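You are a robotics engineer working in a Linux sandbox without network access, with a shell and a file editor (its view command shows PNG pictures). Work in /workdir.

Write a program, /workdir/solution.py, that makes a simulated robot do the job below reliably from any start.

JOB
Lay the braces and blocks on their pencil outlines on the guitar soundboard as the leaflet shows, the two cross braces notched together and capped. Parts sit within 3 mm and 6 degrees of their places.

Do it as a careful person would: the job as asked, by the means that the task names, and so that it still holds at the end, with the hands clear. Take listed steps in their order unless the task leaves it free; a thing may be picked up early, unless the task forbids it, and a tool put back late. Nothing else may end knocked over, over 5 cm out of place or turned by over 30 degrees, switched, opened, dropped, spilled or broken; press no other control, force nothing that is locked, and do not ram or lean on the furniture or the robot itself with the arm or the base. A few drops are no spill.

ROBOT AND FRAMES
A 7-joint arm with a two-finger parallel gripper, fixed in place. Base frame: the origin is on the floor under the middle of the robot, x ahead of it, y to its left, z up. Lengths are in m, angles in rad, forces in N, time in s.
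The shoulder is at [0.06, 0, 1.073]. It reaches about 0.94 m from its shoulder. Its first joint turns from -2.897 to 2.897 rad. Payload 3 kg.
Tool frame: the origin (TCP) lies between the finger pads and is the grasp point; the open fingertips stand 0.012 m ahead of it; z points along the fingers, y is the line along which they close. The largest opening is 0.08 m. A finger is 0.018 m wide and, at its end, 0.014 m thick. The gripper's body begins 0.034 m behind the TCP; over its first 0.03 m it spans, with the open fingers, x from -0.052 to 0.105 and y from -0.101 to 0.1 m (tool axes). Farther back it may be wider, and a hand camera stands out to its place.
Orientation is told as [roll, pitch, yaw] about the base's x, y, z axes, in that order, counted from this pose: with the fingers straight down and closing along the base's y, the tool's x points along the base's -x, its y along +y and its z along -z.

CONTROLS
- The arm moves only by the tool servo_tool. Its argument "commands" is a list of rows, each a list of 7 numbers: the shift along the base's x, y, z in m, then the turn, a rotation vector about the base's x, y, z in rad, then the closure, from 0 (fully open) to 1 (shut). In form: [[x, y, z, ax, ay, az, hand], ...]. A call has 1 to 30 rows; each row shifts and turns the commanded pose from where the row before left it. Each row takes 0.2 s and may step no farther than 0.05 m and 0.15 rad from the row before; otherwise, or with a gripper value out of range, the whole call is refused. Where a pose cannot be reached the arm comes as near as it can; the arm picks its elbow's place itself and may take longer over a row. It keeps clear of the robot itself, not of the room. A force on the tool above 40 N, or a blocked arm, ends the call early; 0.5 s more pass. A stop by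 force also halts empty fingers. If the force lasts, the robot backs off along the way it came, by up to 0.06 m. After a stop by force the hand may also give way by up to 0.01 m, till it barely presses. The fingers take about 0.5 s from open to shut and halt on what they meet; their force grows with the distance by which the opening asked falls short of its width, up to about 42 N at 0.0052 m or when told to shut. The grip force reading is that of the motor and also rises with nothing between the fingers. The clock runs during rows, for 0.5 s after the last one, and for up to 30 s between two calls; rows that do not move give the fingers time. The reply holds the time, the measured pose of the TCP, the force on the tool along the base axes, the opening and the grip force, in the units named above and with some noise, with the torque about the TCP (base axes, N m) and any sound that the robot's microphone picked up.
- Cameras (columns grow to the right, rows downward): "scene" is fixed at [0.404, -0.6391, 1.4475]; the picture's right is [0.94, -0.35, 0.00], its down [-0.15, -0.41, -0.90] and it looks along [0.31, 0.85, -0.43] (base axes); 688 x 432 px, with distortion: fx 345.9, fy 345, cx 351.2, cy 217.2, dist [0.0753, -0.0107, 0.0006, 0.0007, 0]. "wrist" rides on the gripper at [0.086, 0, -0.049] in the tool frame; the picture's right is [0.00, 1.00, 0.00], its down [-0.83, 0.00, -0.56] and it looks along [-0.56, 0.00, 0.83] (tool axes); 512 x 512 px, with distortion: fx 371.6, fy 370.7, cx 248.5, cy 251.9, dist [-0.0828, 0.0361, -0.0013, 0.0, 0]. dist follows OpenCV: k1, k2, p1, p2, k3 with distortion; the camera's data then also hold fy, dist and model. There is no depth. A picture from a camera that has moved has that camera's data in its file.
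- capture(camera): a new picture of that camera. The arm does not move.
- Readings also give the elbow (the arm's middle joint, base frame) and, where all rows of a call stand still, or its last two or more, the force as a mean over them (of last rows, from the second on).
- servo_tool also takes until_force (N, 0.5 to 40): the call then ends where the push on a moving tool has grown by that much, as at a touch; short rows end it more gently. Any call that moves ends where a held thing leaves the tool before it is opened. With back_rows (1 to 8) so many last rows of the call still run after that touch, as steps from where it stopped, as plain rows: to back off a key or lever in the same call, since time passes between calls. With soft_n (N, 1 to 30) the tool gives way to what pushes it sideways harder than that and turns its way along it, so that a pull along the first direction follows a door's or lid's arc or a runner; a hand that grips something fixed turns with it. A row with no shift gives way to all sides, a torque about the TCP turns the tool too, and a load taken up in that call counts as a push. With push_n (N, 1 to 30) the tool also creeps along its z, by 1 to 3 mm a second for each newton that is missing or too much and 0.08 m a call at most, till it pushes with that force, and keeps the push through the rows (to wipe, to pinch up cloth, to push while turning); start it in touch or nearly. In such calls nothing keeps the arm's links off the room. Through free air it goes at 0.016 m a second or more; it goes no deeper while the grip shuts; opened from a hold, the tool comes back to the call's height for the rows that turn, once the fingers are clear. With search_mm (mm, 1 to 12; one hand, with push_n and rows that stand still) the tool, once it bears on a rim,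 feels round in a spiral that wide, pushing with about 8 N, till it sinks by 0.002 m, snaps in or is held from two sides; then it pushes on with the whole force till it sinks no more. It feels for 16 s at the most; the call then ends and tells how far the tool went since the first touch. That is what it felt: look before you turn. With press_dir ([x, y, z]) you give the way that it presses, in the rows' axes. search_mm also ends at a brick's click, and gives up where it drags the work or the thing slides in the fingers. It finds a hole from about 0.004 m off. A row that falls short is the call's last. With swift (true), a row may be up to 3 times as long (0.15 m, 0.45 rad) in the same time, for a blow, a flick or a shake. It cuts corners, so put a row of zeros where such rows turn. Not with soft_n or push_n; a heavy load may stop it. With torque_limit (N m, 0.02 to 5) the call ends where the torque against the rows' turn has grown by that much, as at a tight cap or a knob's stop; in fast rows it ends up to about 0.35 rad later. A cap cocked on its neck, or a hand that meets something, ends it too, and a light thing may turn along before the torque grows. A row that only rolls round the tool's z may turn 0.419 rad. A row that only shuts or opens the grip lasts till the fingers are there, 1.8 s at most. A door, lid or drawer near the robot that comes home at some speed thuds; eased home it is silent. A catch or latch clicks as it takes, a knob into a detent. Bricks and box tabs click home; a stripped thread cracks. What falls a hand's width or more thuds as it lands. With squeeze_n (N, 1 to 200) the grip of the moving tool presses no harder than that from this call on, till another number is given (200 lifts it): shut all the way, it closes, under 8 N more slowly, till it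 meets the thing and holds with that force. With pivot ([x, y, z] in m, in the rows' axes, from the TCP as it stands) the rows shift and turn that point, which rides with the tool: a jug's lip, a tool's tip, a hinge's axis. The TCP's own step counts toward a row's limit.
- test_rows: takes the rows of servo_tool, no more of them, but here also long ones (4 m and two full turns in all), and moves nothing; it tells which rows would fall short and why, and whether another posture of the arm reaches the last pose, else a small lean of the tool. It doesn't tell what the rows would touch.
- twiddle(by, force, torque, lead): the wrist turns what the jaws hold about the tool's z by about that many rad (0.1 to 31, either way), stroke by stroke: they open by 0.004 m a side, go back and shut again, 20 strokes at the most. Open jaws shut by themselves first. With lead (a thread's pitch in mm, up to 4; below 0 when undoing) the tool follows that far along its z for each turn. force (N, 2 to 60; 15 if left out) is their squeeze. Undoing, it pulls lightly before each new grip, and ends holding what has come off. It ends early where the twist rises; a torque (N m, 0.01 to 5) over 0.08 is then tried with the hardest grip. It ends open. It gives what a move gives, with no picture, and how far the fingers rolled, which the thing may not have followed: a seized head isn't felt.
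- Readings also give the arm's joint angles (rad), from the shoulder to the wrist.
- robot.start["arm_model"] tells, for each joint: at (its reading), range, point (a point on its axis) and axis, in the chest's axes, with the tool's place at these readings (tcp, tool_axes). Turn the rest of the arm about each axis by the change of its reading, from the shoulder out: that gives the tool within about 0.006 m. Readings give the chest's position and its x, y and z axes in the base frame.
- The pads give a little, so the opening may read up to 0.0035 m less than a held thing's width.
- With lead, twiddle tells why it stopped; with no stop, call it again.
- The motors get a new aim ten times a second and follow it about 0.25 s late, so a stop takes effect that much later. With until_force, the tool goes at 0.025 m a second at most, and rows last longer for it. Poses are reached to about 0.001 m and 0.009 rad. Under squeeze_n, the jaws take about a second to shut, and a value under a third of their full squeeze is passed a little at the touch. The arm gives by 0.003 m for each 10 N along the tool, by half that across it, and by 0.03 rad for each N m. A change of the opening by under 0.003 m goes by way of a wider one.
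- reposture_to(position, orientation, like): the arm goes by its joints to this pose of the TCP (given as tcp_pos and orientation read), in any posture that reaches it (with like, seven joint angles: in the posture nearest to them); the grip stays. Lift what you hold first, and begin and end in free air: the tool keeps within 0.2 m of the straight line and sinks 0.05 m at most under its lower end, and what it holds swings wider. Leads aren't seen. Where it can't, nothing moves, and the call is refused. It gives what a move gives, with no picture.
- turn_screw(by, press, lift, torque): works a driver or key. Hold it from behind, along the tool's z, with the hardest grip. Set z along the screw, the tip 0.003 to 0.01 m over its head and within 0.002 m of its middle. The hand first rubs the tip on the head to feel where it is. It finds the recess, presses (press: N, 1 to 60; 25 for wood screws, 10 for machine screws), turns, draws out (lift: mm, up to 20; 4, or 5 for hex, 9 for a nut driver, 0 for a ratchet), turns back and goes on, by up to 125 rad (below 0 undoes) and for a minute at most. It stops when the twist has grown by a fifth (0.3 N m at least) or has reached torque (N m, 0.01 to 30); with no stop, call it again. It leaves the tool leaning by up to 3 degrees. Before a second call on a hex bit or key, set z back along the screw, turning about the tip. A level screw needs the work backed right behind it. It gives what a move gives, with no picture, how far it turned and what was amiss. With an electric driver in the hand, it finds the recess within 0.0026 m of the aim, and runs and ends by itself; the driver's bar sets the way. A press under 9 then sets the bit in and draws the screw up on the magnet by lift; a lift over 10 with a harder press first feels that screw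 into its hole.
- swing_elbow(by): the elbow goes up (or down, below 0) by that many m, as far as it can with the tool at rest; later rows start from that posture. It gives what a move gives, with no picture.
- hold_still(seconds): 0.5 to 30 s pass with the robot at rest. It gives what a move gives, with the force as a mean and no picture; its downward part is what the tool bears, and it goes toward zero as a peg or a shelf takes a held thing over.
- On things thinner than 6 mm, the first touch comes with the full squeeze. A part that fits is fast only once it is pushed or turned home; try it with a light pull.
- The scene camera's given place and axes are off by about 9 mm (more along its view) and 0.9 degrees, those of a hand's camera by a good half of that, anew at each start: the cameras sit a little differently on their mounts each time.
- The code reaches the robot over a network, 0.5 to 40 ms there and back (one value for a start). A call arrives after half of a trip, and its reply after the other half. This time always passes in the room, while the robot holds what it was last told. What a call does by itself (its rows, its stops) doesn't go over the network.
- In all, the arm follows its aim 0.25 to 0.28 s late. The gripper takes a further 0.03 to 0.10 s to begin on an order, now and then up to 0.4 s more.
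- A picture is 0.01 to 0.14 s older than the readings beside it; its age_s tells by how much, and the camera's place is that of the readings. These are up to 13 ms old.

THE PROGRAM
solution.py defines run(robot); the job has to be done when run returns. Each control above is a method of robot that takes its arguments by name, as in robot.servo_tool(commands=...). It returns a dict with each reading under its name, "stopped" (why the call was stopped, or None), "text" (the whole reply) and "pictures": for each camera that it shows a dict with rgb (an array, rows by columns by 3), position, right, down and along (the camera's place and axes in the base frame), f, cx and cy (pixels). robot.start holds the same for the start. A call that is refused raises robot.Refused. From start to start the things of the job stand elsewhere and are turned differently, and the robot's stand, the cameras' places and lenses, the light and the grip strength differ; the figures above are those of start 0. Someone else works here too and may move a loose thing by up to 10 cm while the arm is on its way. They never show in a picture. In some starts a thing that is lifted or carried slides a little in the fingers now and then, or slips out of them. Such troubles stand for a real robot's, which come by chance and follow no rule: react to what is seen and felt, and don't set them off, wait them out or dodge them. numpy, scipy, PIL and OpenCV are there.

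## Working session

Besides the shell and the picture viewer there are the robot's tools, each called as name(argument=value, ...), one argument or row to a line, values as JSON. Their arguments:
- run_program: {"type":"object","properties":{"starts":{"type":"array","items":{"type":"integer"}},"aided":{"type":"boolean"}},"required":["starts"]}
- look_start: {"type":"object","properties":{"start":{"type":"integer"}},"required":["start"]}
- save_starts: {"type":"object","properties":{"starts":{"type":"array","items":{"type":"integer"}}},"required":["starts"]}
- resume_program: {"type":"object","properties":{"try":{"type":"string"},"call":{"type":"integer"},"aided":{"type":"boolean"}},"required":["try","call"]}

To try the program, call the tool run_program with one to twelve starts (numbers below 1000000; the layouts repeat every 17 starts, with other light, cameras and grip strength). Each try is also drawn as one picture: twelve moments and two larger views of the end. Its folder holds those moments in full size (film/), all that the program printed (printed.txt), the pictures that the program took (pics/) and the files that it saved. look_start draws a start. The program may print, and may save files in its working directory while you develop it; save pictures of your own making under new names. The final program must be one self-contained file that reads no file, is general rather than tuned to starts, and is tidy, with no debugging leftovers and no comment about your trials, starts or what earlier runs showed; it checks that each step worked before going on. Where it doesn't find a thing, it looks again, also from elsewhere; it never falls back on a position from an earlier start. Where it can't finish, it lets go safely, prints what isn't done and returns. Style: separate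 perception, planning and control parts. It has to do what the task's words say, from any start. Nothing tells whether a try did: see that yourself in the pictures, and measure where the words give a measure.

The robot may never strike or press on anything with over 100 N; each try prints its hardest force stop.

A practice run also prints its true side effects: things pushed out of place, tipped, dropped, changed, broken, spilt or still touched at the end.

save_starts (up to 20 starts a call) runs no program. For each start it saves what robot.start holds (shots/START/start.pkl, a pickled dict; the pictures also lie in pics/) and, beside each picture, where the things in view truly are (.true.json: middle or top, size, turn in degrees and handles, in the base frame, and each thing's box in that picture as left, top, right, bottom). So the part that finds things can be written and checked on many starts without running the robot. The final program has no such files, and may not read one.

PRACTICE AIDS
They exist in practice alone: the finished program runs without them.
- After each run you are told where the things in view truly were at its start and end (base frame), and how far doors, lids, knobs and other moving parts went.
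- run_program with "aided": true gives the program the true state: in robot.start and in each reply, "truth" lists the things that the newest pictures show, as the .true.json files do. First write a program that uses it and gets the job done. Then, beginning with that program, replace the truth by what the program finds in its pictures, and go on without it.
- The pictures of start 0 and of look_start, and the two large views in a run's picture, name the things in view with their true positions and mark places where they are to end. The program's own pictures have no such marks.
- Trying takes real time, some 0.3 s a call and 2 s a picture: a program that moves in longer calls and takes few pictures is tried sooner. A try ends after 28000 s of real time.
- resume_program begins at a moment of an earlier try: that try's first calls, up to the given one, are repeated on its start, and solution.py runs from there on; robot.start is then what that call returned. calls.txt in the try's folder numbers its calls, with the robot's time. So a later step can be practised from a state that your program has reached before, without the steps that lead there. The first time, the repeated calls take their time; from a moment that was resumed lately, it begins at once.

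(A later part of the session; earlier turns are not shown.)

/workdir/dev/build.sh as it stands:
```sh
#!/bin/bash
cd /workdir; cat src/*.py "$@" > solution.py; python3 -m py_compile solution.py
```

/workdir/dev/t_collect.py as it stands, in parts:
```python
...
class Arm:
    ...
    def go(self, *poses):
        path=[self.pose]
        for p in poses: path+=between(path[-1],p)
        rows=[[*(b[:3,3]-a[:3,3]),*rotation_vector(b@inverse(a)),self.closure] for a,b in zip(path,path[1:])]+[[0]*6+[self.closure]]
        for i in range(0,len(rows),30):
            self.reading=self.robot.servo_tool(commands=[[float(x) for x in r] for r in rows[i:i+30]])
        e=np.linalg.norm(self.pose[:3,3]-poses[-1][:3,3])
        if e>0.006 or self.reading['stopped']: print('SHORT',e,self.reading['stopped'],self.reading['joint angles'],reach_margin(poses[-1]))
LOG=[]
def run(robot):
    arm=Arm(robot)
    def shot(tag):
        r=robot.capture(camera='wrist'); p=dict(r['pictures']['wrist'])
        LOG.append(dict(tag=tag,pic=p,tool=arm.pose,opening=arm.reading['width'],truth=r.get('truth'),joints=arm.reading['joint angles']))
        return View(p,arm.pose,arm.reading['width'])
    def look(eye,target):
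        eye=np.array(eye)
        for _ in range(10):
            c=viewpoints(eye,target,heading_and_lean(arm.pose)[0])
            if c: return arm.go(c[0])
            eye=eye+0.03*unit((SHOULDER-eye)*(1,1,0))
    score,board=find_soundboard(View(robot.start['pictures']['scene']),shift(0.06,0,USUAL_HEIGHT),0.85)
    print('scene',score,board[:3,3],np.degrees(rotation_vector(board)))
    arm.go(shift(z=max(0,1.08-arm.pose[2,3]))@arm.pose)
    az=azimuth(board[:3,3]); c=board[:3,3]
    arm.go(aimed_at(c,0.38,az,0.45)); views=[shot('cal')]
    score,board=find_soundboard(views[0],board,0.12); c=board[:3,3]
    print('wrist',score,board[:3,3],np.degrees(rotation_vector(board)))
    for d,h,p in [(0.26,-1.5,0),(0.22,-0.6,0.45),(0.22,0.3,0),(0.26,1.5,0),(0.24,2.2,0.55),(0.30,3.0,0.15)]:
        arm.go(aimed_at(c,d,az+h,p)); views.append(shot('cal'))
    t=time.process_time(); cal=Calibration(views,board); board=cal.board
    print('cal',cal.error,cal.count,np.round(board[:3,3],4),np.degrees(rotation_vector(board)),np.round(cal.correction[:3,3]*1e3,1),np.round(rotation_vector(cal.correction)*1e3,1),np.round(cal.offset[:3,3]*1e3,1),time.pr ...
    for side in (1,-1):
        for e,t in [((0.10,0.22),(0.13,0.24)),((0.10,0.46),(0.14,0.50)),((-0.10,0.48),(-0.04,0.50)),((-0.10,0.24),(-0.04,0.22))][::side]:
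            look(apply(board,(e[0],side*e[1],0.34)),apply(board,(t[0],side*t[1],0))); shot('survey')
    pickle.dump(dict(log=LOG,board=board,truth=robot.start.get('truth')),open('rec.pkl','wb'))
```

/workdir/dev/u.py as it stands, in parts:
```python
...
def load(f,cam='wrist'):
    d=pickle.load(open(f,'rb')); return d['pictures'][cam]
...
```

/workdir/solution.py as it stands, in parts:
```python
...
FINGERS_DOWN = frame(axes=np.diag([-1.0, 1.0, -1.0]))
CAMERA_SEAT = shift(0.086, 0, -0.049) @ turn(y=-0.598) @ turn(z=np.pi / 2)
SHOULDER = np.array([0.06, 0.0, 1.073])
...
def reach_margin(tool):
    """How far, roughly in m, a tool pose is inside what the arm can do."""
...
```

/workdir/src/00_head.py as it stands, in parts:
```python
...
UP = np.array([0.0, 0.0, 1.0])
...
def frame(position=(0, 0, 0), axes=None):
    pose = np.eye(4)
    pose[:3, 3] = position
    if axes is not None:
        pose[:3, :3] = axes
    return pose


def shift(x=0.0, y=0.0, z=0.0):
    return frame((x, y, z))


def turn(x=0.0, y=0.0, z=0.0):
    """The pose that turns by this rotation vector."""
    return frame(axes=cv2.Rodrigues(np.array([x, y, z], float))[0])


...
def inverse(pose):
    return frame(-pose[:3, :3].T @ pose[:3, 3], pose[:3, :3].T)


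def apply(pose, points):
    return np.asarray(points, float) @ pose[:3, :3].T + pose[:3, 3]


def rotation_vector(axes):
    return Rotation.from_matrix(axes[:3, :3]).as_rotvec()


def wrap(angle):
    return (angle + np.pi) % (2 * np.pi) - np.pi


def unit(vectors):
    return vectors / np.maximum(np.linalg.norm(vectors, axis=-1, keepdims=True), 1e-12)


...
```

View /workdir/v/q.png

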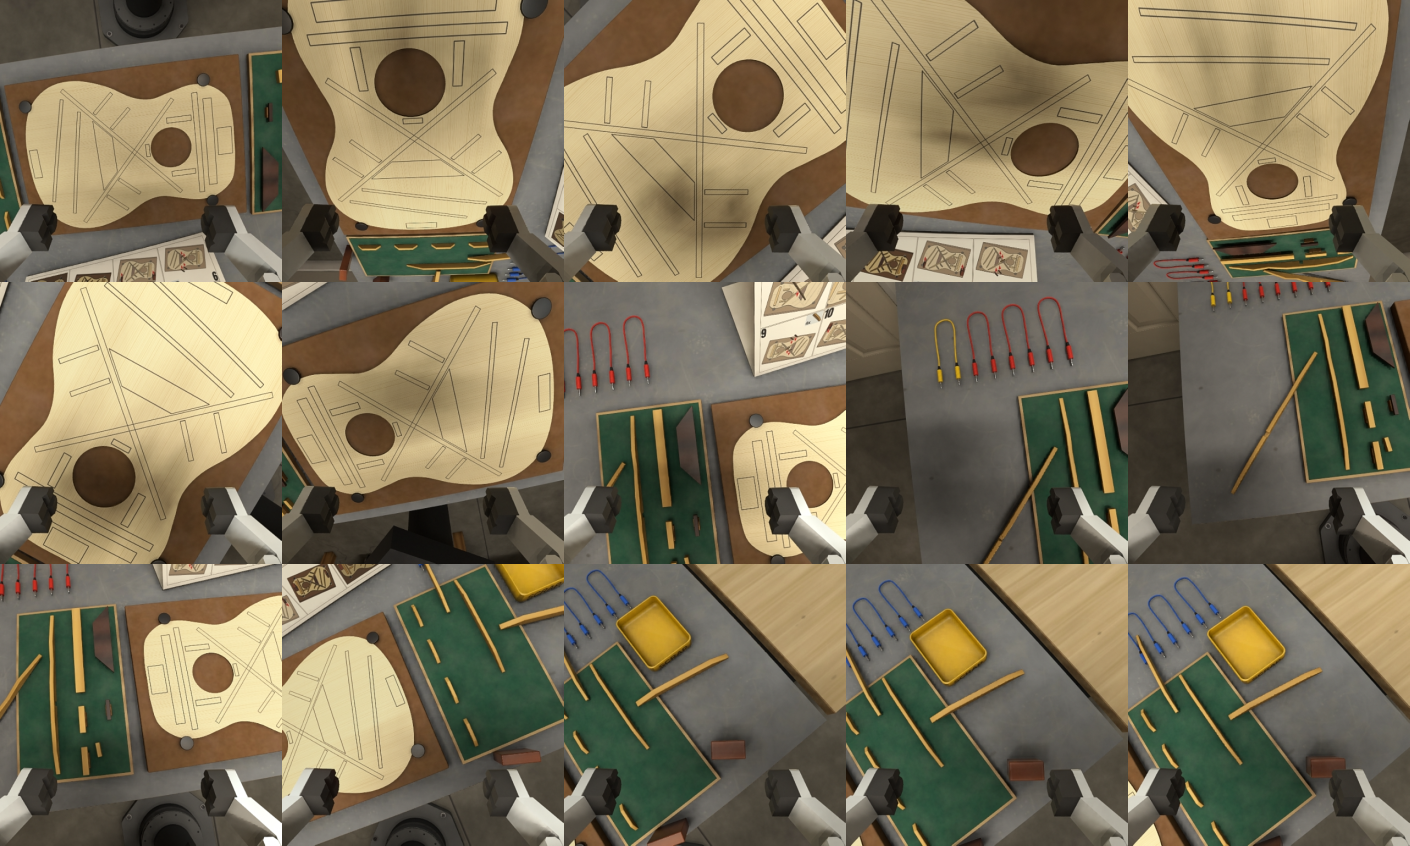

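```bash
cd /workdir; cat > src/50_reach.py <<'E'
# ======================================================================================
# Planning: what the arm reaches, and where to look from
# ======================================================================================

def azimuth(point):
    return np.arctan2(point[1] - SHOULDER[1], point[0] - SHOULDER[0])


def heading_and_lean(tool):
    """The tool's turn about the vertical, as the wrist unwinds it, and its lean after that."""
    axes = tool @ FINGERS_DOWN
    middle = azimuth(tool[:3, 3]) + np.pi / 4
    heading = middle + wrap(np.arctan2(axes[1, 0] - axes[0, 1], axes[0, 0] + axes[1, 1]) - middle)
    return heading, rotation_vector(turn(z=-heading) @ axes)


def tool_pose(position, heading, lean=(0, 0, 0)):
    return shift(*position) @ turn(z=heading) @ turn(*lean) @ FINGERS_DOWN


def between(start, end, step=0.045, angle=0.13):
    """Tool poses on the straight way from start (left out) to end."""
    (first, lean_first), (last, lean_last) = heading_and_lean(start), heading_and_lean(end)
    swing = np.hypot(last - first, np.linalg.norm(lean_last - lean_first))
    count = int(np.ceil(max(np.linalg.norm(end[:3, 3] - start[:3, 3]) / step, swing / angle, 1e-6)))
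    return [tool_pose(start[:3, 3] + t * (end[:3, 3] - start[:3, 3]), first + t * (last - first),
                      lean_first + t * (lean_last - lean_first))
            for t in np.arange(1, count + 1) / count]


class Kinematics:
    """The arm's joints for a tool pose, in its plain posture: elbow up and forearm untwisted."""

    LOW = np.array([-2.6, -1.5, -0.1, 0.62, -1.9, 0.12, -3.55])
    HIGH = np.array([2.6, 1.6, 0.1, 2.98, 1.9, 2.8, 2.0])

    def __init__(self, start):
        model, chest = start["arm_model"], np.array(start["chest position"])
        self.zero, self.axes = np.array(model["at"]), unit(np.array(model["axis"]))
        self.points = chest + model["point"]
        self.tool = frame(chest + model["tcp"], np.array(model["tool_axes"]).T)

    def forward(self, joints):
        moved, axes, points = np.eye(4), [], []
        for axis, point, change in zip(self.axes, self.points, joints - self.zero):
            axes.append(moved[:3, :3] @ axis)
            points.append(apply(moved, point))
            spin = cv2.Rodrigues(axis * change)[0]
            moved = moved @ frame(point - spin @ point, spin)
        tool, axes = moved @ self.tool, np.array(axes)
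        return tool, np.c_[np.cross(axes, tool[:3, 3] - points), axes].T

    def solve(self, tool):
        """The joint angles, or None where the plain posture doesn't get there."""
        if not 0.15 < np.linalg.norm(tool[:3, 3] - 0.207 * tool[:3, 2] - SHOULDER) < 0.81:
            return None
        bearing = azimuth(tool[:3, 3])
        joints = np.array([bearing, 0.4, 0, 1.8, 0, 1.0, bearing - heading_and_lean(tool)[0]])
        free = [0, 1, 3, 4, 5, 6]
        for _ in range(14):
            reached, slopes = self.forward(joints)
            gap = np.r_[tool[:3, 3] - reached[:3, 3], rotation_vector(tool @ inverse(reached))]
            if np.abs(gap).max() < 0.002:
                return joints
            slopes = slopes[:, free]
            step = np.linalg.solve(slopes.T @ slopes + 1e-4 * np.eye(6), slopes.T @ gap)
            joints[free] += step * min(1, 0.6 / np.abs(step).max())
            joints = np.clip(joints, self.LOW, self.HIGH)
        return None

    def reaches(self, *tools):
        return all(self.solve(tool) is not None for tool in tools)


def viewpoints(eye, target, heading):
    """Tool poses that put the camera at eye, aimed at target; the handiest first."""
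    axis = unit(np.asarray(target) - eye)
    right = unit(np.cross(axis, (0.8, 0.6, 0.0)) if abs(axis[2]) > 0.9 else np.cross(axis, UP))
    camera = frame(eye, np.array([right, np.cross(axis, right), axis]).T)
    tools = [camera @ turn(z=roll) @ inverse(CAMERA_SEAT) for roll in np.arange(0, 2 * np.pi, np.pi / 8)]
    costs = [abs(turned - heading) + 2 * np.linalg.norm(lean) for turned, lean in map(heading_and_lean, tools)]
    return [tools[i] for i in np.argsort(costs) if tools[i][2, 2] < -0.6]


def aimed_at(target, distance, heading, pitch):
    """The tool pose whose camera sees target from this distance."""
    tool = tool_pose((0, 0, 0), heading, (0, pitch, 0))
    return shift(*(target - apply(tool @ CAMERA_SEAT, (0, 0, distance)))) @ tool


E
sed -i 's/    return Rotation.from_matrix(axes\[:3, :3\]).as_rotvec()/    return Rotation.from_matrix(axes[:3, :3]).as_rotvec()/' src/00_head.py; dev/build.sh; python3 - <<'E'
from solution import *
import pickle,time
np.set_printoptions(suppress=True,linewidth=150)
k=Kinematics(pickle.load(open('shots/0/start.pkl','rb')))
d=pickle.load(open('runs/006_start0/rec.pkl','rb'))
for l in d['log']:
    t=time.time();j=k.solve(l['tool']);T=k.forward(np.array(l['joints']))[0]
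    print(l['joints'],None if j is None else j.round(2),round(time.time()-t,3),((T-l['tool'])[:3,3]*1e3).round(1))
E
```

```text
[0.559, 0.234, 0.108, 1.761, -0.017, 1.599, 0.019] [0.66 0.23 0.   1.76 0.   1.6  0.  ] 0.007 [0.1 0.1 0.2]
[0.716, 0.202, 0.04, 2.215, -0.017, 0.724, 1.613] [ 0.76  0.2   0.    2.22 -0.    0.72  1.6 ] 0.005 [0.4 0.5 1.2]
[0.466, 0.503, 0.103, 1.799, 0.182, 1.246, 0.415] [0.56 0.5  0.   1.8  0.23 1.25 0.38] 0.005 [-0.8  0.6 -0.6]
[0.442, 0.185, 0.182, 2.354, -0.07, 0.606, -0.281] [ 0.63  0.18  0.    2.36 -0.01  0.6  -0.32] 0.005 [-0.3  0.1 -0.3]
[0.251, 0.215, 0.29, 2.211, -0.089, 0.731, -1.557] [ 0.54  0.21  0.    2.21  0.    0.73 -1.62] 0.003 [-0.8  0.9 -0.2]
[0.506, 0.15, 0.255, 2.386, -1.073, 0.583, -1.189] [ 0.76  0.15  0.    2.39 -1.03  0.55 -1.21] 0.004 [ 0.4 -0.6  0.3]
[0.168, 0.239, 0.48, 2.11, -0.19, 0.679, -2.885] [ 0.64  0.21  0.    2.11 -0.02  0.67 -3.  ] 0.002 [-0.4  0.6  0. ]
[0.621, 0.171, 0.374, 2.206, -1.115, 0.241, -1.765] [ 0.98  0.16  0.    2.22 -1.02  0.19 -1.82] 0.004 [-0.7  0.  -0.4]
[1.009, 0.469, 0.452, 1.778, -1.164, 0.602, -1.48] [ 1.39  0.43  0.    1.8  -0.93  0.47 -1.58] 0.004 [0.3 0.  1.2]
[1.124, 0.105, 0.555, 2.238, -1.216, 0.698, -1.154] [ 1.67  0.09  0.    2.24 -1.17  0.65 -1.18] 0.004 [ 0.2 -0.2 -0.2]
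[0.871, -0.351, 0.276, 2.737, -1.379, 0.286, -1.361] [ 1.16 -0.33  0.    2.73 -1.45  0.37 -1.33] 0.004 [-0.3 -0.5 -0.2]
[1.792, -0.234, -1.834, 2.278, -2.327, -0.265, -1.197] None 0.012 [-0.1  0.4  0.2]
[2.676, -0.531, -2.878, 1.546, -2.656, -0.417, -0.757] None 0.012 [-0.1 -0.2 -0.6]
[2.756, -0.588, -2.859, 1.436, -2.843, -0.414, -0.545] None 0.009 [-0.3 -0.2  0.5]
[2.812, -0.539, -2.876, 1.508, -2.847, -0.372, -0.503] None 0.011 [-0.1  0.8  1. ]
```

```bash
cd /workdir; sed -i 's/-1.9, 0.12, -3.55/-1.5, 0.2, -3.55/; s/2.98, 1.9, 2.8/2.98, 1.5, 2.8/' src/50_reach.py; python3 - <<'E'
s=open('dev/t_collect.py').read()
s=s.replace(",reach_margin(poses[-1]))",")")
s=s.replace("""            c=viewpoints(eye,target,heading_and_lean(arm.pose)[0])
            if c: return arm.go(c[0])
""","""            for c in viewpoints(eye,target,heading_and_lean(arm.pose)[0]):
                if kin.reaches(c) and kin.reaches(*between(arm.pose,c,0.1,0.4)[::-1]):
                    arm.go(c)
                    j=arm.reading['joint angles']
                    if abs(j[2])>0.9:
                        arm.reading=robot.reposture_to(position=arm.reading['tcp_pos'],orientation=arm.reading['orientation'],like=kin.solve(c).tolist());print('repo',j,arm.reading['joint angles']); arm.go(c)
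                    return
""")
s=s.replace("    arm=Arm(robot)\n","    arm=Arm(robot);kin=Kinematics(robot.start)\n")
s=s.replace("    print('scene'","    0 and print('scene'").replace("    print('wrist'","    0 and print('wrist'").replace("(0.24,2.2,0.55),(0.30,3.0,0.15)","(0.30,2.9,0.1),(0.24,1.2,0.5)")
open('dev/t_collect.py','w').write(s)
E
dev/build.sh dev/t_collect.py
```

```text
(no output)
```

run_program(
  starts=[0,1,2,3,4,5,6,7,8],
  aided=true,
)

```text
start 0: the program ran to its end; ended at 42 s after 31 calls; force stops 0; side effects: none; picture: runs/007_start0/film.png
truly, at the start (base frame, m): rosewood bridge plate middle [0.371, 0.586, 0.762], turned -46.0 degrees; wide flat brace middle [0.329, 0.609, 0.762], turned 44.0 degrees; soundhole strip middle [0.233, 0.518, 0.763], turned 44.0 degrees; soundhole strip middle [0.183, 0.47, 0.763], turned 44.0 degrees; short soundhole block middle [0.21, 0.464, 0.756], turned 50.0 degrees; lower cross brace middle [0.128, 0.643, 0.756], turned 6.0 degrees; upper cross brace middle [0.244, 0.597, 0.759], turned 44.0 degrees; rosewood lap cap middle [0.274, 0.493, 0.762], turned 44.0 degrees; thick upper bar middle [0.866, -0.012, 0.756], turned 127.0 degrees; long tone bar middle [0.804, 0.104, 0.758], turned 45.0 degrees; long tone bar middle [0.88, 0.231, 0.755], turned -138.0 degrees; neck block middle [0.75, -0.105, 0.768], turned -172.0 degrees; tail block middle [0.602, -0.028, 0.768], turned 28.0 degrees; finger brace middle [0.782, 0.218, 0.757], turned 45.0 degrees; finger brace middle [0.725, 0.161, 0.757], turned 45.0 degrees; finger brace middle [0.669, 0.105, 0.757], turned 45.0 degrees
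truly, at the end (base frame, m): rosewood bridge plate middle [0.371, 0.586, 0.762], turned -46.0 degrees; wide flat brace middle [0.329, 0.609, 0.762], turned 44.0 degrees; soundhole strip middle [0.233, 0.518, 0.763], turned 44.0 degrees; soundhole strip middle [0.183, 0.47, 0.763], turned 44.0 degrees; short soundhole block middle [0.21, 0.464, 0.756], turned 50.0 degrees; lower cross brace middle [0.128, 0.643, 0.756], turned 6.0 degrees; upper cross brace middle [0.244, 0.597, 0.759], turned 44.0 degrees; rosewood lap cap middle [0.274, 0.493, 0.762], turned 44.0 degrees; thick upper bar middle [0.866, -0.012, 0.756], turned 127.0 degrees; long tone bar middle [0.804, 0.104, 0.758], turned 45.0 degrees; long tone bar middle [0.88, 0.231, 0.755], turned -138.0 degrees; neck block middle [0.75, -0.105, 0.768], turned -172.0 degrees; tail block middle [0.602, -0.028, 0.768], turned 28.0 degrees; finger brace middle [0.782, 0.218, 0.757], turned 45.0 degrees; finger brace middle [0.725, 0.161, 0.757], turned 45.0 degrees; finger brace middle [0.669, 0.105, 0.757], turned 45.0 degrees
cal 0.09608702954304128 3296 [0.493  0.3344 0.7639] [ 0.          0.         45.18008692] [ 4.1 -2.6 -9.7] [ 2.3  0.6 -7.8] [1.6 0.1 0.7] 0.8746729800000002

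start 1: the program ran to its end; ended at 44 s after 33 calls; force stops 0; side effects: none; picture: runs/007_start1/film.png
truly, at the start (base frame, m): rosewood bridge plate middle [0.572, 0.207, 0.762], turned -90.0 degrees; wide flat brace middle [0.557, 0.253, 0.762], turned 0.0 degrees; soundhole strip middle [0.425, 0.253, 0.763], turned 0.0 degrees; soundhole strip middle [0.355, 0.253, 0.763], turned 0.0 degrees; short soundhole block middle [0.301, -0.049, 0.744], turned -129.0 degrees; lower cross brace middle [0.508, 0.403, 0.748], turned -179.0 degrees; upper cross brace middle [0.605, 0.35, 0.759], turned -11.0 degrees; rosewood lap cap middle [0.437, 0.207, 0.762], turned 0.0 degrees; thick upper bar middle [0.542, -0.487, 0.76], turned 0.0 degrees; long tone bar middle [0.542, -0.445, 0.758], turned 0.0 degrees; long tone bar middle [0.309, -0.209, 0.746], turned 90.0 degrees; neck block middle [0.35, -0.458, 0.78], turned 89.0 degrees; tail block middle [0.703, -0.386, 0.768], turned -65.0 degrees; finger brace middle [0.607, -0.349, 0.757], turned 0.0 degrees; finger brace middle [0.527, -0.349, 0.757], turned 0.0 degrees; finger brace middle [0.447, -0.349, 0.757], turned 0.0 degrees
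truly, at the end (base frame, m): rosewood bridge plate middle [0.572, 0.207, 0.762], turned -90.0 degrees; wide flat brace middle [0.557, 0.253, 0.762], turned 0.0 degrees; soundhole strip middle [0.425, 0.253, 0.763], turned 0.0 degrees; soundhole strip middle [0.355, 0.253, 0.763], turned 0.0 degrees; short soundhole block middle [0.301, -0.049, 0.744], turned -129.0 degrees; lower cross brace middle [0.508, 0.403, 0.748], turned -179.0 degrees; upper cross brace middle [0.605, 0.35, 0.759], turned -11.0 degrees; rosewood lap cap middle [0.437, 0.207, 0.762], turned 0.0 degrees; thick upper bar middle [0.542, -0.487, 0.76], turned 0.0 degrees; long tone bar middle [0.542, -0.445, 0.758], turned 0.0 degrees; long tone bar middle [0.309, -0.209, 0.746], turned 90.0 degrees; neck block middle [0.35, -0.458, 0.78], turned 89.0 degrees; tail block middle [0.703, -0.386, 0.768], turned -65.0 degrees; finger brace middle [0.607, -0.349, 0.757], turned 0.0 degrees; finger brace middle [0.527, -0.349, 0.757], turned 0.0 degrees; finger brace middle [0.447, -0.349, 0.757], turned 0.0 degrees
cal 0.11095947607392312 3255 [ 0.485  -0.0622  0.7641] [0.         0.         0.32142053] [-4.2 -0.8 -7.6] [-3.9  2.4 -6.9] [ 1.2 -0.4  0.7] 0.9448210820000003
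repo [0.141, 0.232, -1.133, 2.286, -0.548, 0.211, -1.794] [-0.951, 0.11, -0.031, 2.236, -0.96, 0.342, -1.515]

start 2: the program ran to its end; ended at 42 s after 31 calls; force stops 0; side effects: none; picture: runs/007_start2/film.png
truly, at the start (base frame, m): rosewood bridge plate middle [0.333, 0.623, 0.762], turned -45.0 degrees; wide flat brace middle [0.29, 0.645, 0.762], turned 45.0 degrees; soundhole strip middle [0.196, 0.553, 0.763], turned 45.0 degrees; soundhole strip middle [0.146, 0.504, 0.763], turned 45.0 degrees; short soundhole block middle [0.216, 0.658, 0.756], turned -74.0 degrees; lower cross brace middle [0.174, 0.663, 0.759], turned 45.0 degrees; upper cross brace middle [0.2, 0.749, 0.747], turned -137.0 degrees; rosewood lap cap middle [0.237, 0.528, 0.762], turned 45.0 degrees; thick upper bar middle [0.798, 0.11, 0.76], turned 45.0 degrees; long tone bar middle [0.769, 0.139, 0.758], turned 45.0 degrees; long tone bar middle [0.739, 0.169, 0.758], turned 45.0 degrees; neck block middle [0.699, 0.0, 0.78], turned -166.0 degrees; tail block middle [0.647, 0.062, 0.78], turned -87.0 degrees; finger brace middle [0.747, 0.253, 0.757], turned 45.0 degrees; finger brace middle [0.69, 0.197, 0.757], turned 45.0 degrees; finger brace middle [0.634, 0.14, 0.757], turned 45.0 degrees
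truly, at the end (base frame, m): rosewood bridge plate middle [0.333, 0.623, 0.762], turned -45.0 degrees; wide flat brace middle [0.29, 0.645, 0.762], turned 45.0 degrees; soundhole strip middle [0.196, 0.553, 0.763], turned 45.0 degrees; soundhole strip middle [0.146, 0.504, 0.763], turned 45.0 degrees; short soundhole block middle [0.216, 0.658, 0.756], turned -74.0 degrees; lower cross brace middle [0.174, 0.663, 0.759], turned 45.0 degrees; upper cross brace middle [0.2, 0.749, 0.747], turned -137.0 degrees; rosewood lap cap middle [0.237, 0.528, 0.762], turned 45.0 degrees; thick upper bar middle [0.798, 0.11, 0.76], turned 45.0 degrees; long tone bar middle [0.769, 0.139, 0.758], turned 45.0 degrees; long tone bar middle [0.739, 0.169, 0.758], turned 45.0 degrees; neck block middle [0.699, 0.0, 0.78], turned -166.0 degrees; tail block middle [0.647, 0.062, 0.78], turned -87.0 degrees; finger brace middle [0.747, 0.253, 0.757], turned 45.0 degrees; finger brace middle [0.69, 0.197, 0.757], turned 45.0 degrees; finger brace middle [0.634, 0.14, 0.757], turned 45.0 degrees
cal 0.14593003760638218 3208 [0.4573 0.3699 0.7639] [ 0.          0.         45.02712372] [3.  3.1 2.6] [-3.6  2.8 -1.4] [ 1.3 -0.3  0.2] 0.9901839250000002

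start 3: the program ran to its end; ended at 41 s after 31 calls; force stops 0; side effects: none; picture: runs/007_start3/film.png
truly, at the start (base frame, m): rosewood bridge plate middle [0.258, 0.622, 0.762], turned -45.0 degrees; wide flat brace middle [0.215, 0.643, 0.762], turned 45.0 degrees; soundhole strip middle [0.122, 0.55, 0.763], turned 45.0 degrees; soundhole strip middle [0.072, 0.501, 0.763], turned 45.0 degrees; short soundhole block middle [0.088, 0.448, 0.756], turned 3.0 degrees; lower cross brace middle [0.101, 0.686, 0.759], turned 44.0 degrees; upper cross brace middle [0.024, 0.689, 0.747], turned 49.0 degrees; rosewood lap cap middle [0.163, 0.526, 0.762], turned 45.0 degrees; thick upper bar middle [0.802, 0.168, 0.76], turned -128.0 degrees; long tone bar middle [0.631, 0.03, 0.758], turned -46.0 degrees; long tone bar middle [0.668, 0.169, 0.758], turned 45.0 degrees; neck block middle [0.685, 0.08, 0.78], turned 9.0 degrees; tail block middle [0.54, 0.016, 0.78], turned 11.0 degrees; finger brace middle [0.676, 0.253, 0.757], turned 45.0 degrees; finger brace middle [0.619, 0.197, 0.757], turned 45.0 degrees; finger brace middle [0.563, 0.14, 0.757], turned 45.0 degrees
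truly, at the end (base frame, m): rosewood bridge plate middle [0.258, 0.622, 0.762], turned -45.0 degrees; wide flat brace middle [0.215, 0.643, 0.762], turned 45.0 degrees; soundhole strip middle [0.122, 0.55, 0.763], turned 45.0 degrees; soundhole strip middle [0.072, 0.501, 0.763], turned 45.0 degrees; short soundhole block middle [0.088, 0.448, 0.756], turned 3.0 degrees; lower cross brace middle [0.101, 0.686, 0.759], turned 44.0 degrees; upper cross brace middle [0.024, 0.689, 0.747], turned 49.0 degrees; rosewood lap cap middle [0.163, 0.526, 0.762], turned 45.0 degrees; thick upper bar middle [0.802, 0.168, 0.76], turned -128.0 degrees; long tone bar middle [0.631, 0.03, 0.758], turned -46.0 degrees; long tone bar middle [0.668, 0.169, 0.758], turned 45.0 degrees; neck block middle [0.685, 0.08, 0.78], turned 9.0 degrees; tail block middle [0.54, 0.016, 0.78], turned 11.0 degrees; finger brace middle [0.676, 0.253, 0.757], turned 45.0 degrees; finger brace middle [0.619, 0.197, 0.757], turned 45.0 degrees; finger brace middle [0.563, 0.14, 0.757], turned 45.0 degrees
cal 0.13117891472529594 3209 [0.387  0.3699 0.7637] [ 0.          0.         45.12316841] [-1.1 -1.6  5.7] [ 4.5  6.3 -2.7] [1.6 1.2 0.7] 0.8940918270000004

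start 4: the program ran to its end; ended at 40 s after 31 calls; force stops 0; side effects: none; picture: runs/007_start4/film.png
truly, at the start (base frame, m): rosewood bridge plate middle [0.632, 0.362, 0.762], turned -88.0 degrees; wide flat brace middle [0.616, 0.407, 0.762], turned 2.0 degrees; soundhole strip middle [0.484, 0.402, 0.763], turned 2.0 degrees; soundhole strip middle [0.414, 0.399, 0.763], turned 2.0 degrees; short soundhole block middle [0.388, 0.538, 0.744], turned -178.0 degrees; lower cross brace middle [0.509, 0.475, 0.76], turned -5.0 degrees; upper cross brace middle [0.518, 0.574, 0.747], turned -177.0 degrees; rosewood lap cap middle [0.498, 0.356, 0.762], turned 2.0 degrees; thick upper bar middle [0.592, -0.337, 0.76], turned 0.0 degrees; long tone bar middle [0.592, -0.295, 0.758], turned 0.0 degrees; long tone bar middle [0.592, -0.253, 0.758], turned 0.0 degrees; neck block middle [0.396, -0.303, 0.78], turned 61.0 degrees; tail block middle [0.74, -0.229, 0.768], turned -90.0 degrees; finger brace middle [0.657, -0.199, 0.757], turned 0.0 degrees; finger brace middle [0.577, -0.199, 0.757], turned 0.0 degrees; finger brace middle [0.497, -0.199, 0.757], turned 0.0 degrees
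truly, at the end (base frame, m): rosewood bridge plate middle [0.632, 0.362, 0.762], turned -88.0 degrees; wide flat brace middle [0.616, 0.407, 0.762], turned 2.0 degrees; soundhole strip middle [0.484, 0.402, 0.763], turned 2.0 degrees; soundhole strip middle [0.414, 0.399, 0.763], turned 2.0 degrees; short soundhole block middle [0.388, 0.538, 0.744], turned -178.0 degrees; lower cross brace middle [0.509, 0.475, 0.76], turned -5.0 degrees; upper cross brace middle [0.518, 0.574, 0.747], turned -177.0 degrees; rosewood lap cap middle [0.498, 0.356, 0.762], turned 2.0 degrees; thick upper bar middle [0.592, -0.337, 0.76], turned 0.0 degrees; long tone bar middle [0.592, -0.295, 0.758], turned 0.0 degrees; long tone bar middle [0.592, -0.253, 0.758], turned 0.0 degrees; neck block middle [0.396, -0.303, 0.78], turned 61.0 degrees; tail block middle [0.74, -0.229, 0.768], turned -90.0 degrees; finger brace middle [0.657, -0.199, 0.757], turned 0.0 degrees; finger brace middle [0.577, -0.199, 0.757], turned 0.0 degrees; finger brace middle [0.497, -0.199, 0.757], turned 0.0 degrees
cal 0.17312777744180918 3267 [0.5349 0.0879 0.7641] [0.         0.         0.20275686] [ 0.1 -0.4 -1.5] [  2.3  10.7 -19.9] [-0.9  0.8  0.8] 1.0065547920000002

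start 5: the program ran to its end; ended at 42 s after 31 calls; force stops 0; side effects: none; picture: runs/007_start5/film.png
truly, at the start (base frame, m): rosewood bridge plate middle [0.522, 0.207, 0.762], turned -90.0 degrees; wide flat brace middle [0.507, 0.253, 0.762], turned 0.0 degrees; soundhole strip middle [0.375, 0.253, 0.763], turned 0.0 degrees; soundhole strip middle [0.305, 0.253, 0.763], turned 0.0 degrees; lower cross brace middle [0.437, 0.347, 0.759], turned 0.0 degrees; upper cross brace middle [0.504, 0.285, 0.759], turned 3.0 degrees; rosewood lap cap middle [0.387, 0.207, 0.762], turned 0.0 degrees; thick upper bar middle [0.546, -0.462, 0.76], turned 160.0 degrees; long tone bar middle [0.643, -0.275, 0.746], turned -96.0 degrees; long tone bar middle [0.492, -0.403, 0.758], turned 0.0 degrees; neck block middle [0.305, -0.436, 0.78], turned -15.0 degrees; tail block middle [0.351, -0.567, 0.768], turned 129.0 degrees; finger brace middle [0.557, -0.349, 0.757], turned 0.0 degrees; finger brace middle [0.477, -0.349, 0.757], turned 0.0 degrees; finger brace middle [0.397, -0.349, 0.757], turned 0.0 degrees; finger brace middle [0.317, -0.349, 0.757], turned 0.0 degrees
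truly, at the end (base frame, m): rosewood bridge plate middle [0.522, 0.207, 0.762], turned -90.0 degrees; wide flat brace middle [0.507, 0.253, 0.762], turned 0.0 degrees; soundhole strip middle [0.375, 0.253, 0.763], turned 0.0 degrees; soundhole strip middle [0.305, 0.253, 0.763], turned 0.0 degrees; lower cross brace middle [0.437, 0.347, 0.759], turned 0.0 degrees; upper cross brace middle [0.504, 0.285, 0.759], turned 3.0 degrees; rosewood lap cap middle [0.387, 0.207, 0.762], turned 0.0 degrees; thick upper bar middle [0.546, -0.462, 0.76], turned 160.0 degrees; long tone bar middle [0.643, -0.275, 0.746], turned -96.0 degrees; long tone bar middle [0.492, -0.403, 0.758], turned 0.0 degrees; neck block middle [0.305, -0.436, 0.78], turned -15.0 degrees; tail block middle [0.351, -0.567, 0.768], turned 129.0 degrees; finger brace middle [0.557, -0.349, 0.757], turned 0.0 degrees; finger brace middle [0.477, -0.349, 0.757], turned 0.0 degrees; finger brace middle [0.397, -0.349, 0.757], turned 0.0 degrees; finger brace middle [0.317, -0.349, 0.757], turned 0.0 degrees
SHORT 0.006804092484399915 None [-0.122, -0.23, 0.127, 2.742, 0.054, 0.634, 1.606]
cal 0.13336956658193605 3232 [ 0.435 -0.062  0.764] [0.         0.         0.24380002] [ 2.6 -2.8 -3.8] [-4.2 -2.9 -3.8] [-1.2 -0.3  0.4] 1.0416938989999998
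SHORT 0.0063098893871784 None [-0.11, 0.122, -0.862, 2.234, -0.698, 0.546, -1.386]

start 6: the program ran to its end; ended at 44 s after 33 calls; force stops 0; side effects: none; picture: runs/007_start6/film.png
truly, at the start (base frame, m): rosewood bridge plate middle [0.563, 0.263, 0.762], turned -97.0 degrees; wide flat brace middle [0.554, 0.31, 0.762], turned -7.0 degrees; soundhole strip middle [0.423, 0.326, 0.763], turned -7.0 degrees; soundhole strip middle [0.353, 0.334, 0.763], turned -7.0 degrees; short soundhole block middle [0.295, 0.105, 0.744], turned -134.0 degrees; lower cross brace middle [0.571, 0.454, 0.748], turned 162.0 degrees; upper cross brace middle [0.506, 0.391, 0.759], turned 180.0 degrees; rosewood lap cap middle [0.429, 0.279, 0.762], turned -7.0 degrees; thick upper bar middle [0.551, -0.447, 0.76], turned -174.0 degrees; long tone bar middle [0.542, -0.395, 0.758], turned 0.0 degrees; long tone bar middle [0.498, -0.35, 0.758], turned -3.0 degrees; neck block middle [0.373, -0.483, 0.776], turned -138.0 degrees; tail block middle [0.283, -0.37, 0.749], turned 0.0 degrees; finger brace middle [0.607, -0.299, 0.757], turned 0.0 degrees; finger brace middle [0.527, -0.299, 0.757], turned 0.0 degrees; finger brace middle [0.447, -0.299, 0.757], turned 0.0 degrees
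truly, at the end (base frame, m): rosewood bridge plate middle [0.563, 0.263, 0.762], turned -97.0 degrees; wide flat brace middle [0.554, 0.31, 0.762], turned -7.0 degrees; soundhole strip middle [0.423, 0.326, 0.763], turned -7.0 degrees; soundhole strip middle [0.353, 0.334, 0.763], turned -7.0 degrees; short soundhole block middle [0.295, 0.105, 0.744], turned -134.0 degrees; lower cross brace middle [0.571, 0.454, 0.748], turned 162.0 degrees; upper cross brace middle [0.506, 0.391, 0.759], turned 180.0 degrees; rosewood lap cap middle [0.429, 0.279, 0.762], turned -7.0 degrees; thick upper bar middle [0.551, -0.447, 0.76], turned -174.0 degrees; long tone bar middle [0.542, -0.395, 0.758], turned 0.0 degrees; long tone bar middle [0.498, -0.35, 0.758], turned -3.0 degrees; neck block middle [0.373, -0.483, 0.776], turned -138.0 degrees; tail block middle [0.283, -0.37, 0.749], turned 0.0 degrees; finger brace middle [0.607, -0.299, 0.757], turned 0.0 degrees; finger brace middle [0.527, -0.299, 0.757], turned 0.0 degrees; finger brace middle [0.447, -0.299, 0.757], turned 0.0 degrees
cal 0.1375075395448383 3141 [ 0.4852 -0.0115  0.7638] [0.        0.        0.0529002] [6.1 5.7 7.1] [-10.3  -3.7   8.7] [-0.   1.7  0.5] 0.8777721810000005
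SHORT 0.006964047644434739 None [0.229, -0.606, -0.634, 2.747, -1.094, 0.949, -1.044]
repo [0.227, 0.024, -1.152, 2.363, -1.037, 0.351, -1.382] [-0.452, 0.012, -0.469, 2.36, -1.063, 0.365, -1.363]

start 7: the program ran to its end; ended at 40 s after 31 calls; force stops 0; side effects: none; picture: runs/007_start7/film.png
truly, at the start (base frame, m): rosewood bridge plate middle [0.329, 0.622, 0.762], turned -45.0 degrees; wide flat brace middle [0.286, 0.643, 0.762], turned 45.0 degrees; soundhole strip middle [0.192, 0.55, 0.763], turned 45.0 degrees; soundhole strip middle [0.143, 0.501, 0.763], turned 45.0 degrees; short soundhole block middle [0.344, 0.22, 0.744], turned 74.0 degrees; lower cross brace middle [0.11, 0.723, 0.748], turned 26.0 degrees; upper cross brace middle [0.186, 0.648, 0.759], turned 39.0 degrees; rosewood lap cap middle [0.233, 0.526, 0.762], turned 45.0 degrees; thick upper bar middle [0.798, 0.11, 0.76], turned 45.0 degrees; long tone bar middle [0.769, 0.139, 0.758], turned 45.0 degrees; long tone bar middle [0.569, -0.013, 0.743], turned -39.0 degrees; neck block middle [0.814, 0.006, 0.768], turned 20.0 degrees; tail block middle [0.765, -0.041, 0.768], turned -113.0 degrees; finger brace middle [0.747, 0.253, 0.757], turned 45.0 degrees; finger brace middle [0.69, 0.197, 0.757], turned 45.0 degrees; finger brace middle [0.634, 0.14, 0.757], turned 45.0 degrees
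truly, at the end (base frame, m): rosewood bridge plate middle [0.329, 0.622, 0.762], turned -45.0 degrees; wide flat brace middle [0.286, 0.643, 0.762], turned 45.0 degrees; soundhole strip middle [0.192, 0.55, 0.763], turned 45.0 degrees; soundhole strip middle [0.143, 0.501, 0.763], turned 45.0 degrees; short soundhole block middle [0.344, 0.22, 0.744], turned 74.0 degrees; lower cross brace middle [0.11, 0.723, 0.748], turned 26.0 degrees; upper cross brace middle [0.186, 0.648, 0.759], turned 39.0 degrees; rosewood lap cap middle [0.233, 0.526, 0.762], turned 45.0 degrees; thick upper bar middle [0.798, 0.11, 0.76], turned 45.0 degrees; long tone bar middle [0.769, 0.139, 0.758], turned 45.0 degrees; long tone bar middle [0.569, -0.013, 0.743], turned -39.0 degrees; neck block middle [0.814, 0.006, 0.768], turned 20.0 degrees; tail block middle [0.765, -0.041, 0.768], turned -113.0 degrees; finger brace middle [0.747, 0.253, 0.757], turned 45.0 degrees; finger brace middle [0.69, 0.197, 0.757], turned 45.0 degrees; finger brace middle [0.634, 0.14, 0.757], turned 45.0 degrees
cal 0.10263840826438286 3182 [0.4576 0.3697 0.7637] [ 0.          0.         45.14707199] [-0.5 -0.5  3.7] [-0.6 -1.3 -4.3] [-1.6  0.7  0.4] 0.9727279049999997

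start 8: the program ran to its end; ended at 41 s after 31 calls; force stops 0; side effects: none; picture: runs/007_start8/film.png
truly, at the start (base frame, m): rosewood bridge plate middle [0.697, 0.375, 0.762], turned -87.0 degrees; wide flat brace middle [0.679, 0.42, 0.762], turned 3.0 degrees; soundhole strip middle [0.547, 0.413, 0.763], turned 3.0 degrees; soundhole strip middle [0.477, 0.409, 0.763], turned 3.0 degrees; lower cross brace middle [0.406, 0.449, 0.748], turned 89.0 degrees; upper cross brace middle [0.546, 0.596, 0.756], turned 67.0 degrees; rosewood lap cap middle [0.562, 0.368, 0.762], turned 3.0 degrees; thick upper bar middle [0.642, -0.337, 0.76], turned 0.0 degrees; long tone bar middle [0.642, -0.295, 0.758], turned 0.0 degrees; long tone bar middle [0.642, -0.253, 0.758], turned 0.0 degrees; neck block middle [0.497, -0.38, 0.776], turned 142.0 degrees; tail block middle [0.591, -0.428, 0.768], turned 21.0 degrees; finger brace middle [0.707, -0.199, 0.757], turned 0.0 degrees; finger brace middle [0.627, -0.199, 0.757], turned 0.0 degrees; finger brace middle [0.547, -0.199, 0.757], turned 0.0 degrees; finger brace middle [0.467, -0.199, 0.757], turned 0.0 degrees
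truly, at the end (base frame, m): rosewood bridge plate middle [0.697, 0.375, 0.762], turned -87.0 degrees; wide flat brace middle [0.679, 0.42, 0.762], turned 3.0 degrees; soundhole strip middle [0.547, 0.413, 0.763], turned 3.0 degrees; soundhole strip middle [0.477, 0.409, 0.763], turned 3.0 degrees; lower cross brace middle [0.406, 0.449, 0.748], turned 89.0 degrees; upper cross brace middle [0.546, 0.596, 0.756], turned 67.0 degrees; rosewood lap cap middle [0.562, 0.368, 0.762], turned 3.0 degrees; thick upper bar middle [0.642, -0.337, 0.76], turned 0.0 degrees; long tone bar middle [0.642, -0.295, 0.758], turned 0.0 degrees; long tone bar middle [0.642, -0.253, 0.758], turned 0.0 degrees; neck block middle [0.497, -0.38, 0.776], turned 142.0 degrees; tail block middle [0.591, -0.428, 0.768], turned 21.0 degrees; finger brace middle [0.707, -0.199, 0.757], turned 0.0 degrees; finger brace middle [0.627, -0.199, 0.757], turned 0.0 degrees; finger brace middle [0.547, -0.199, 0.757], turned 0.0 degrees; finger brace middle [0.467, -0.199, 0.757], turned 0.0 degrees
cal 0.10665687373366298 3258 [0.5849 0.0881 0.7641] [0.        0.        0.0303999] [-1.5  2.7 -2.4] [-3.5 -3.7 -4.2] [-0.3  1.5  1. ] 0.8945727510000001
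```

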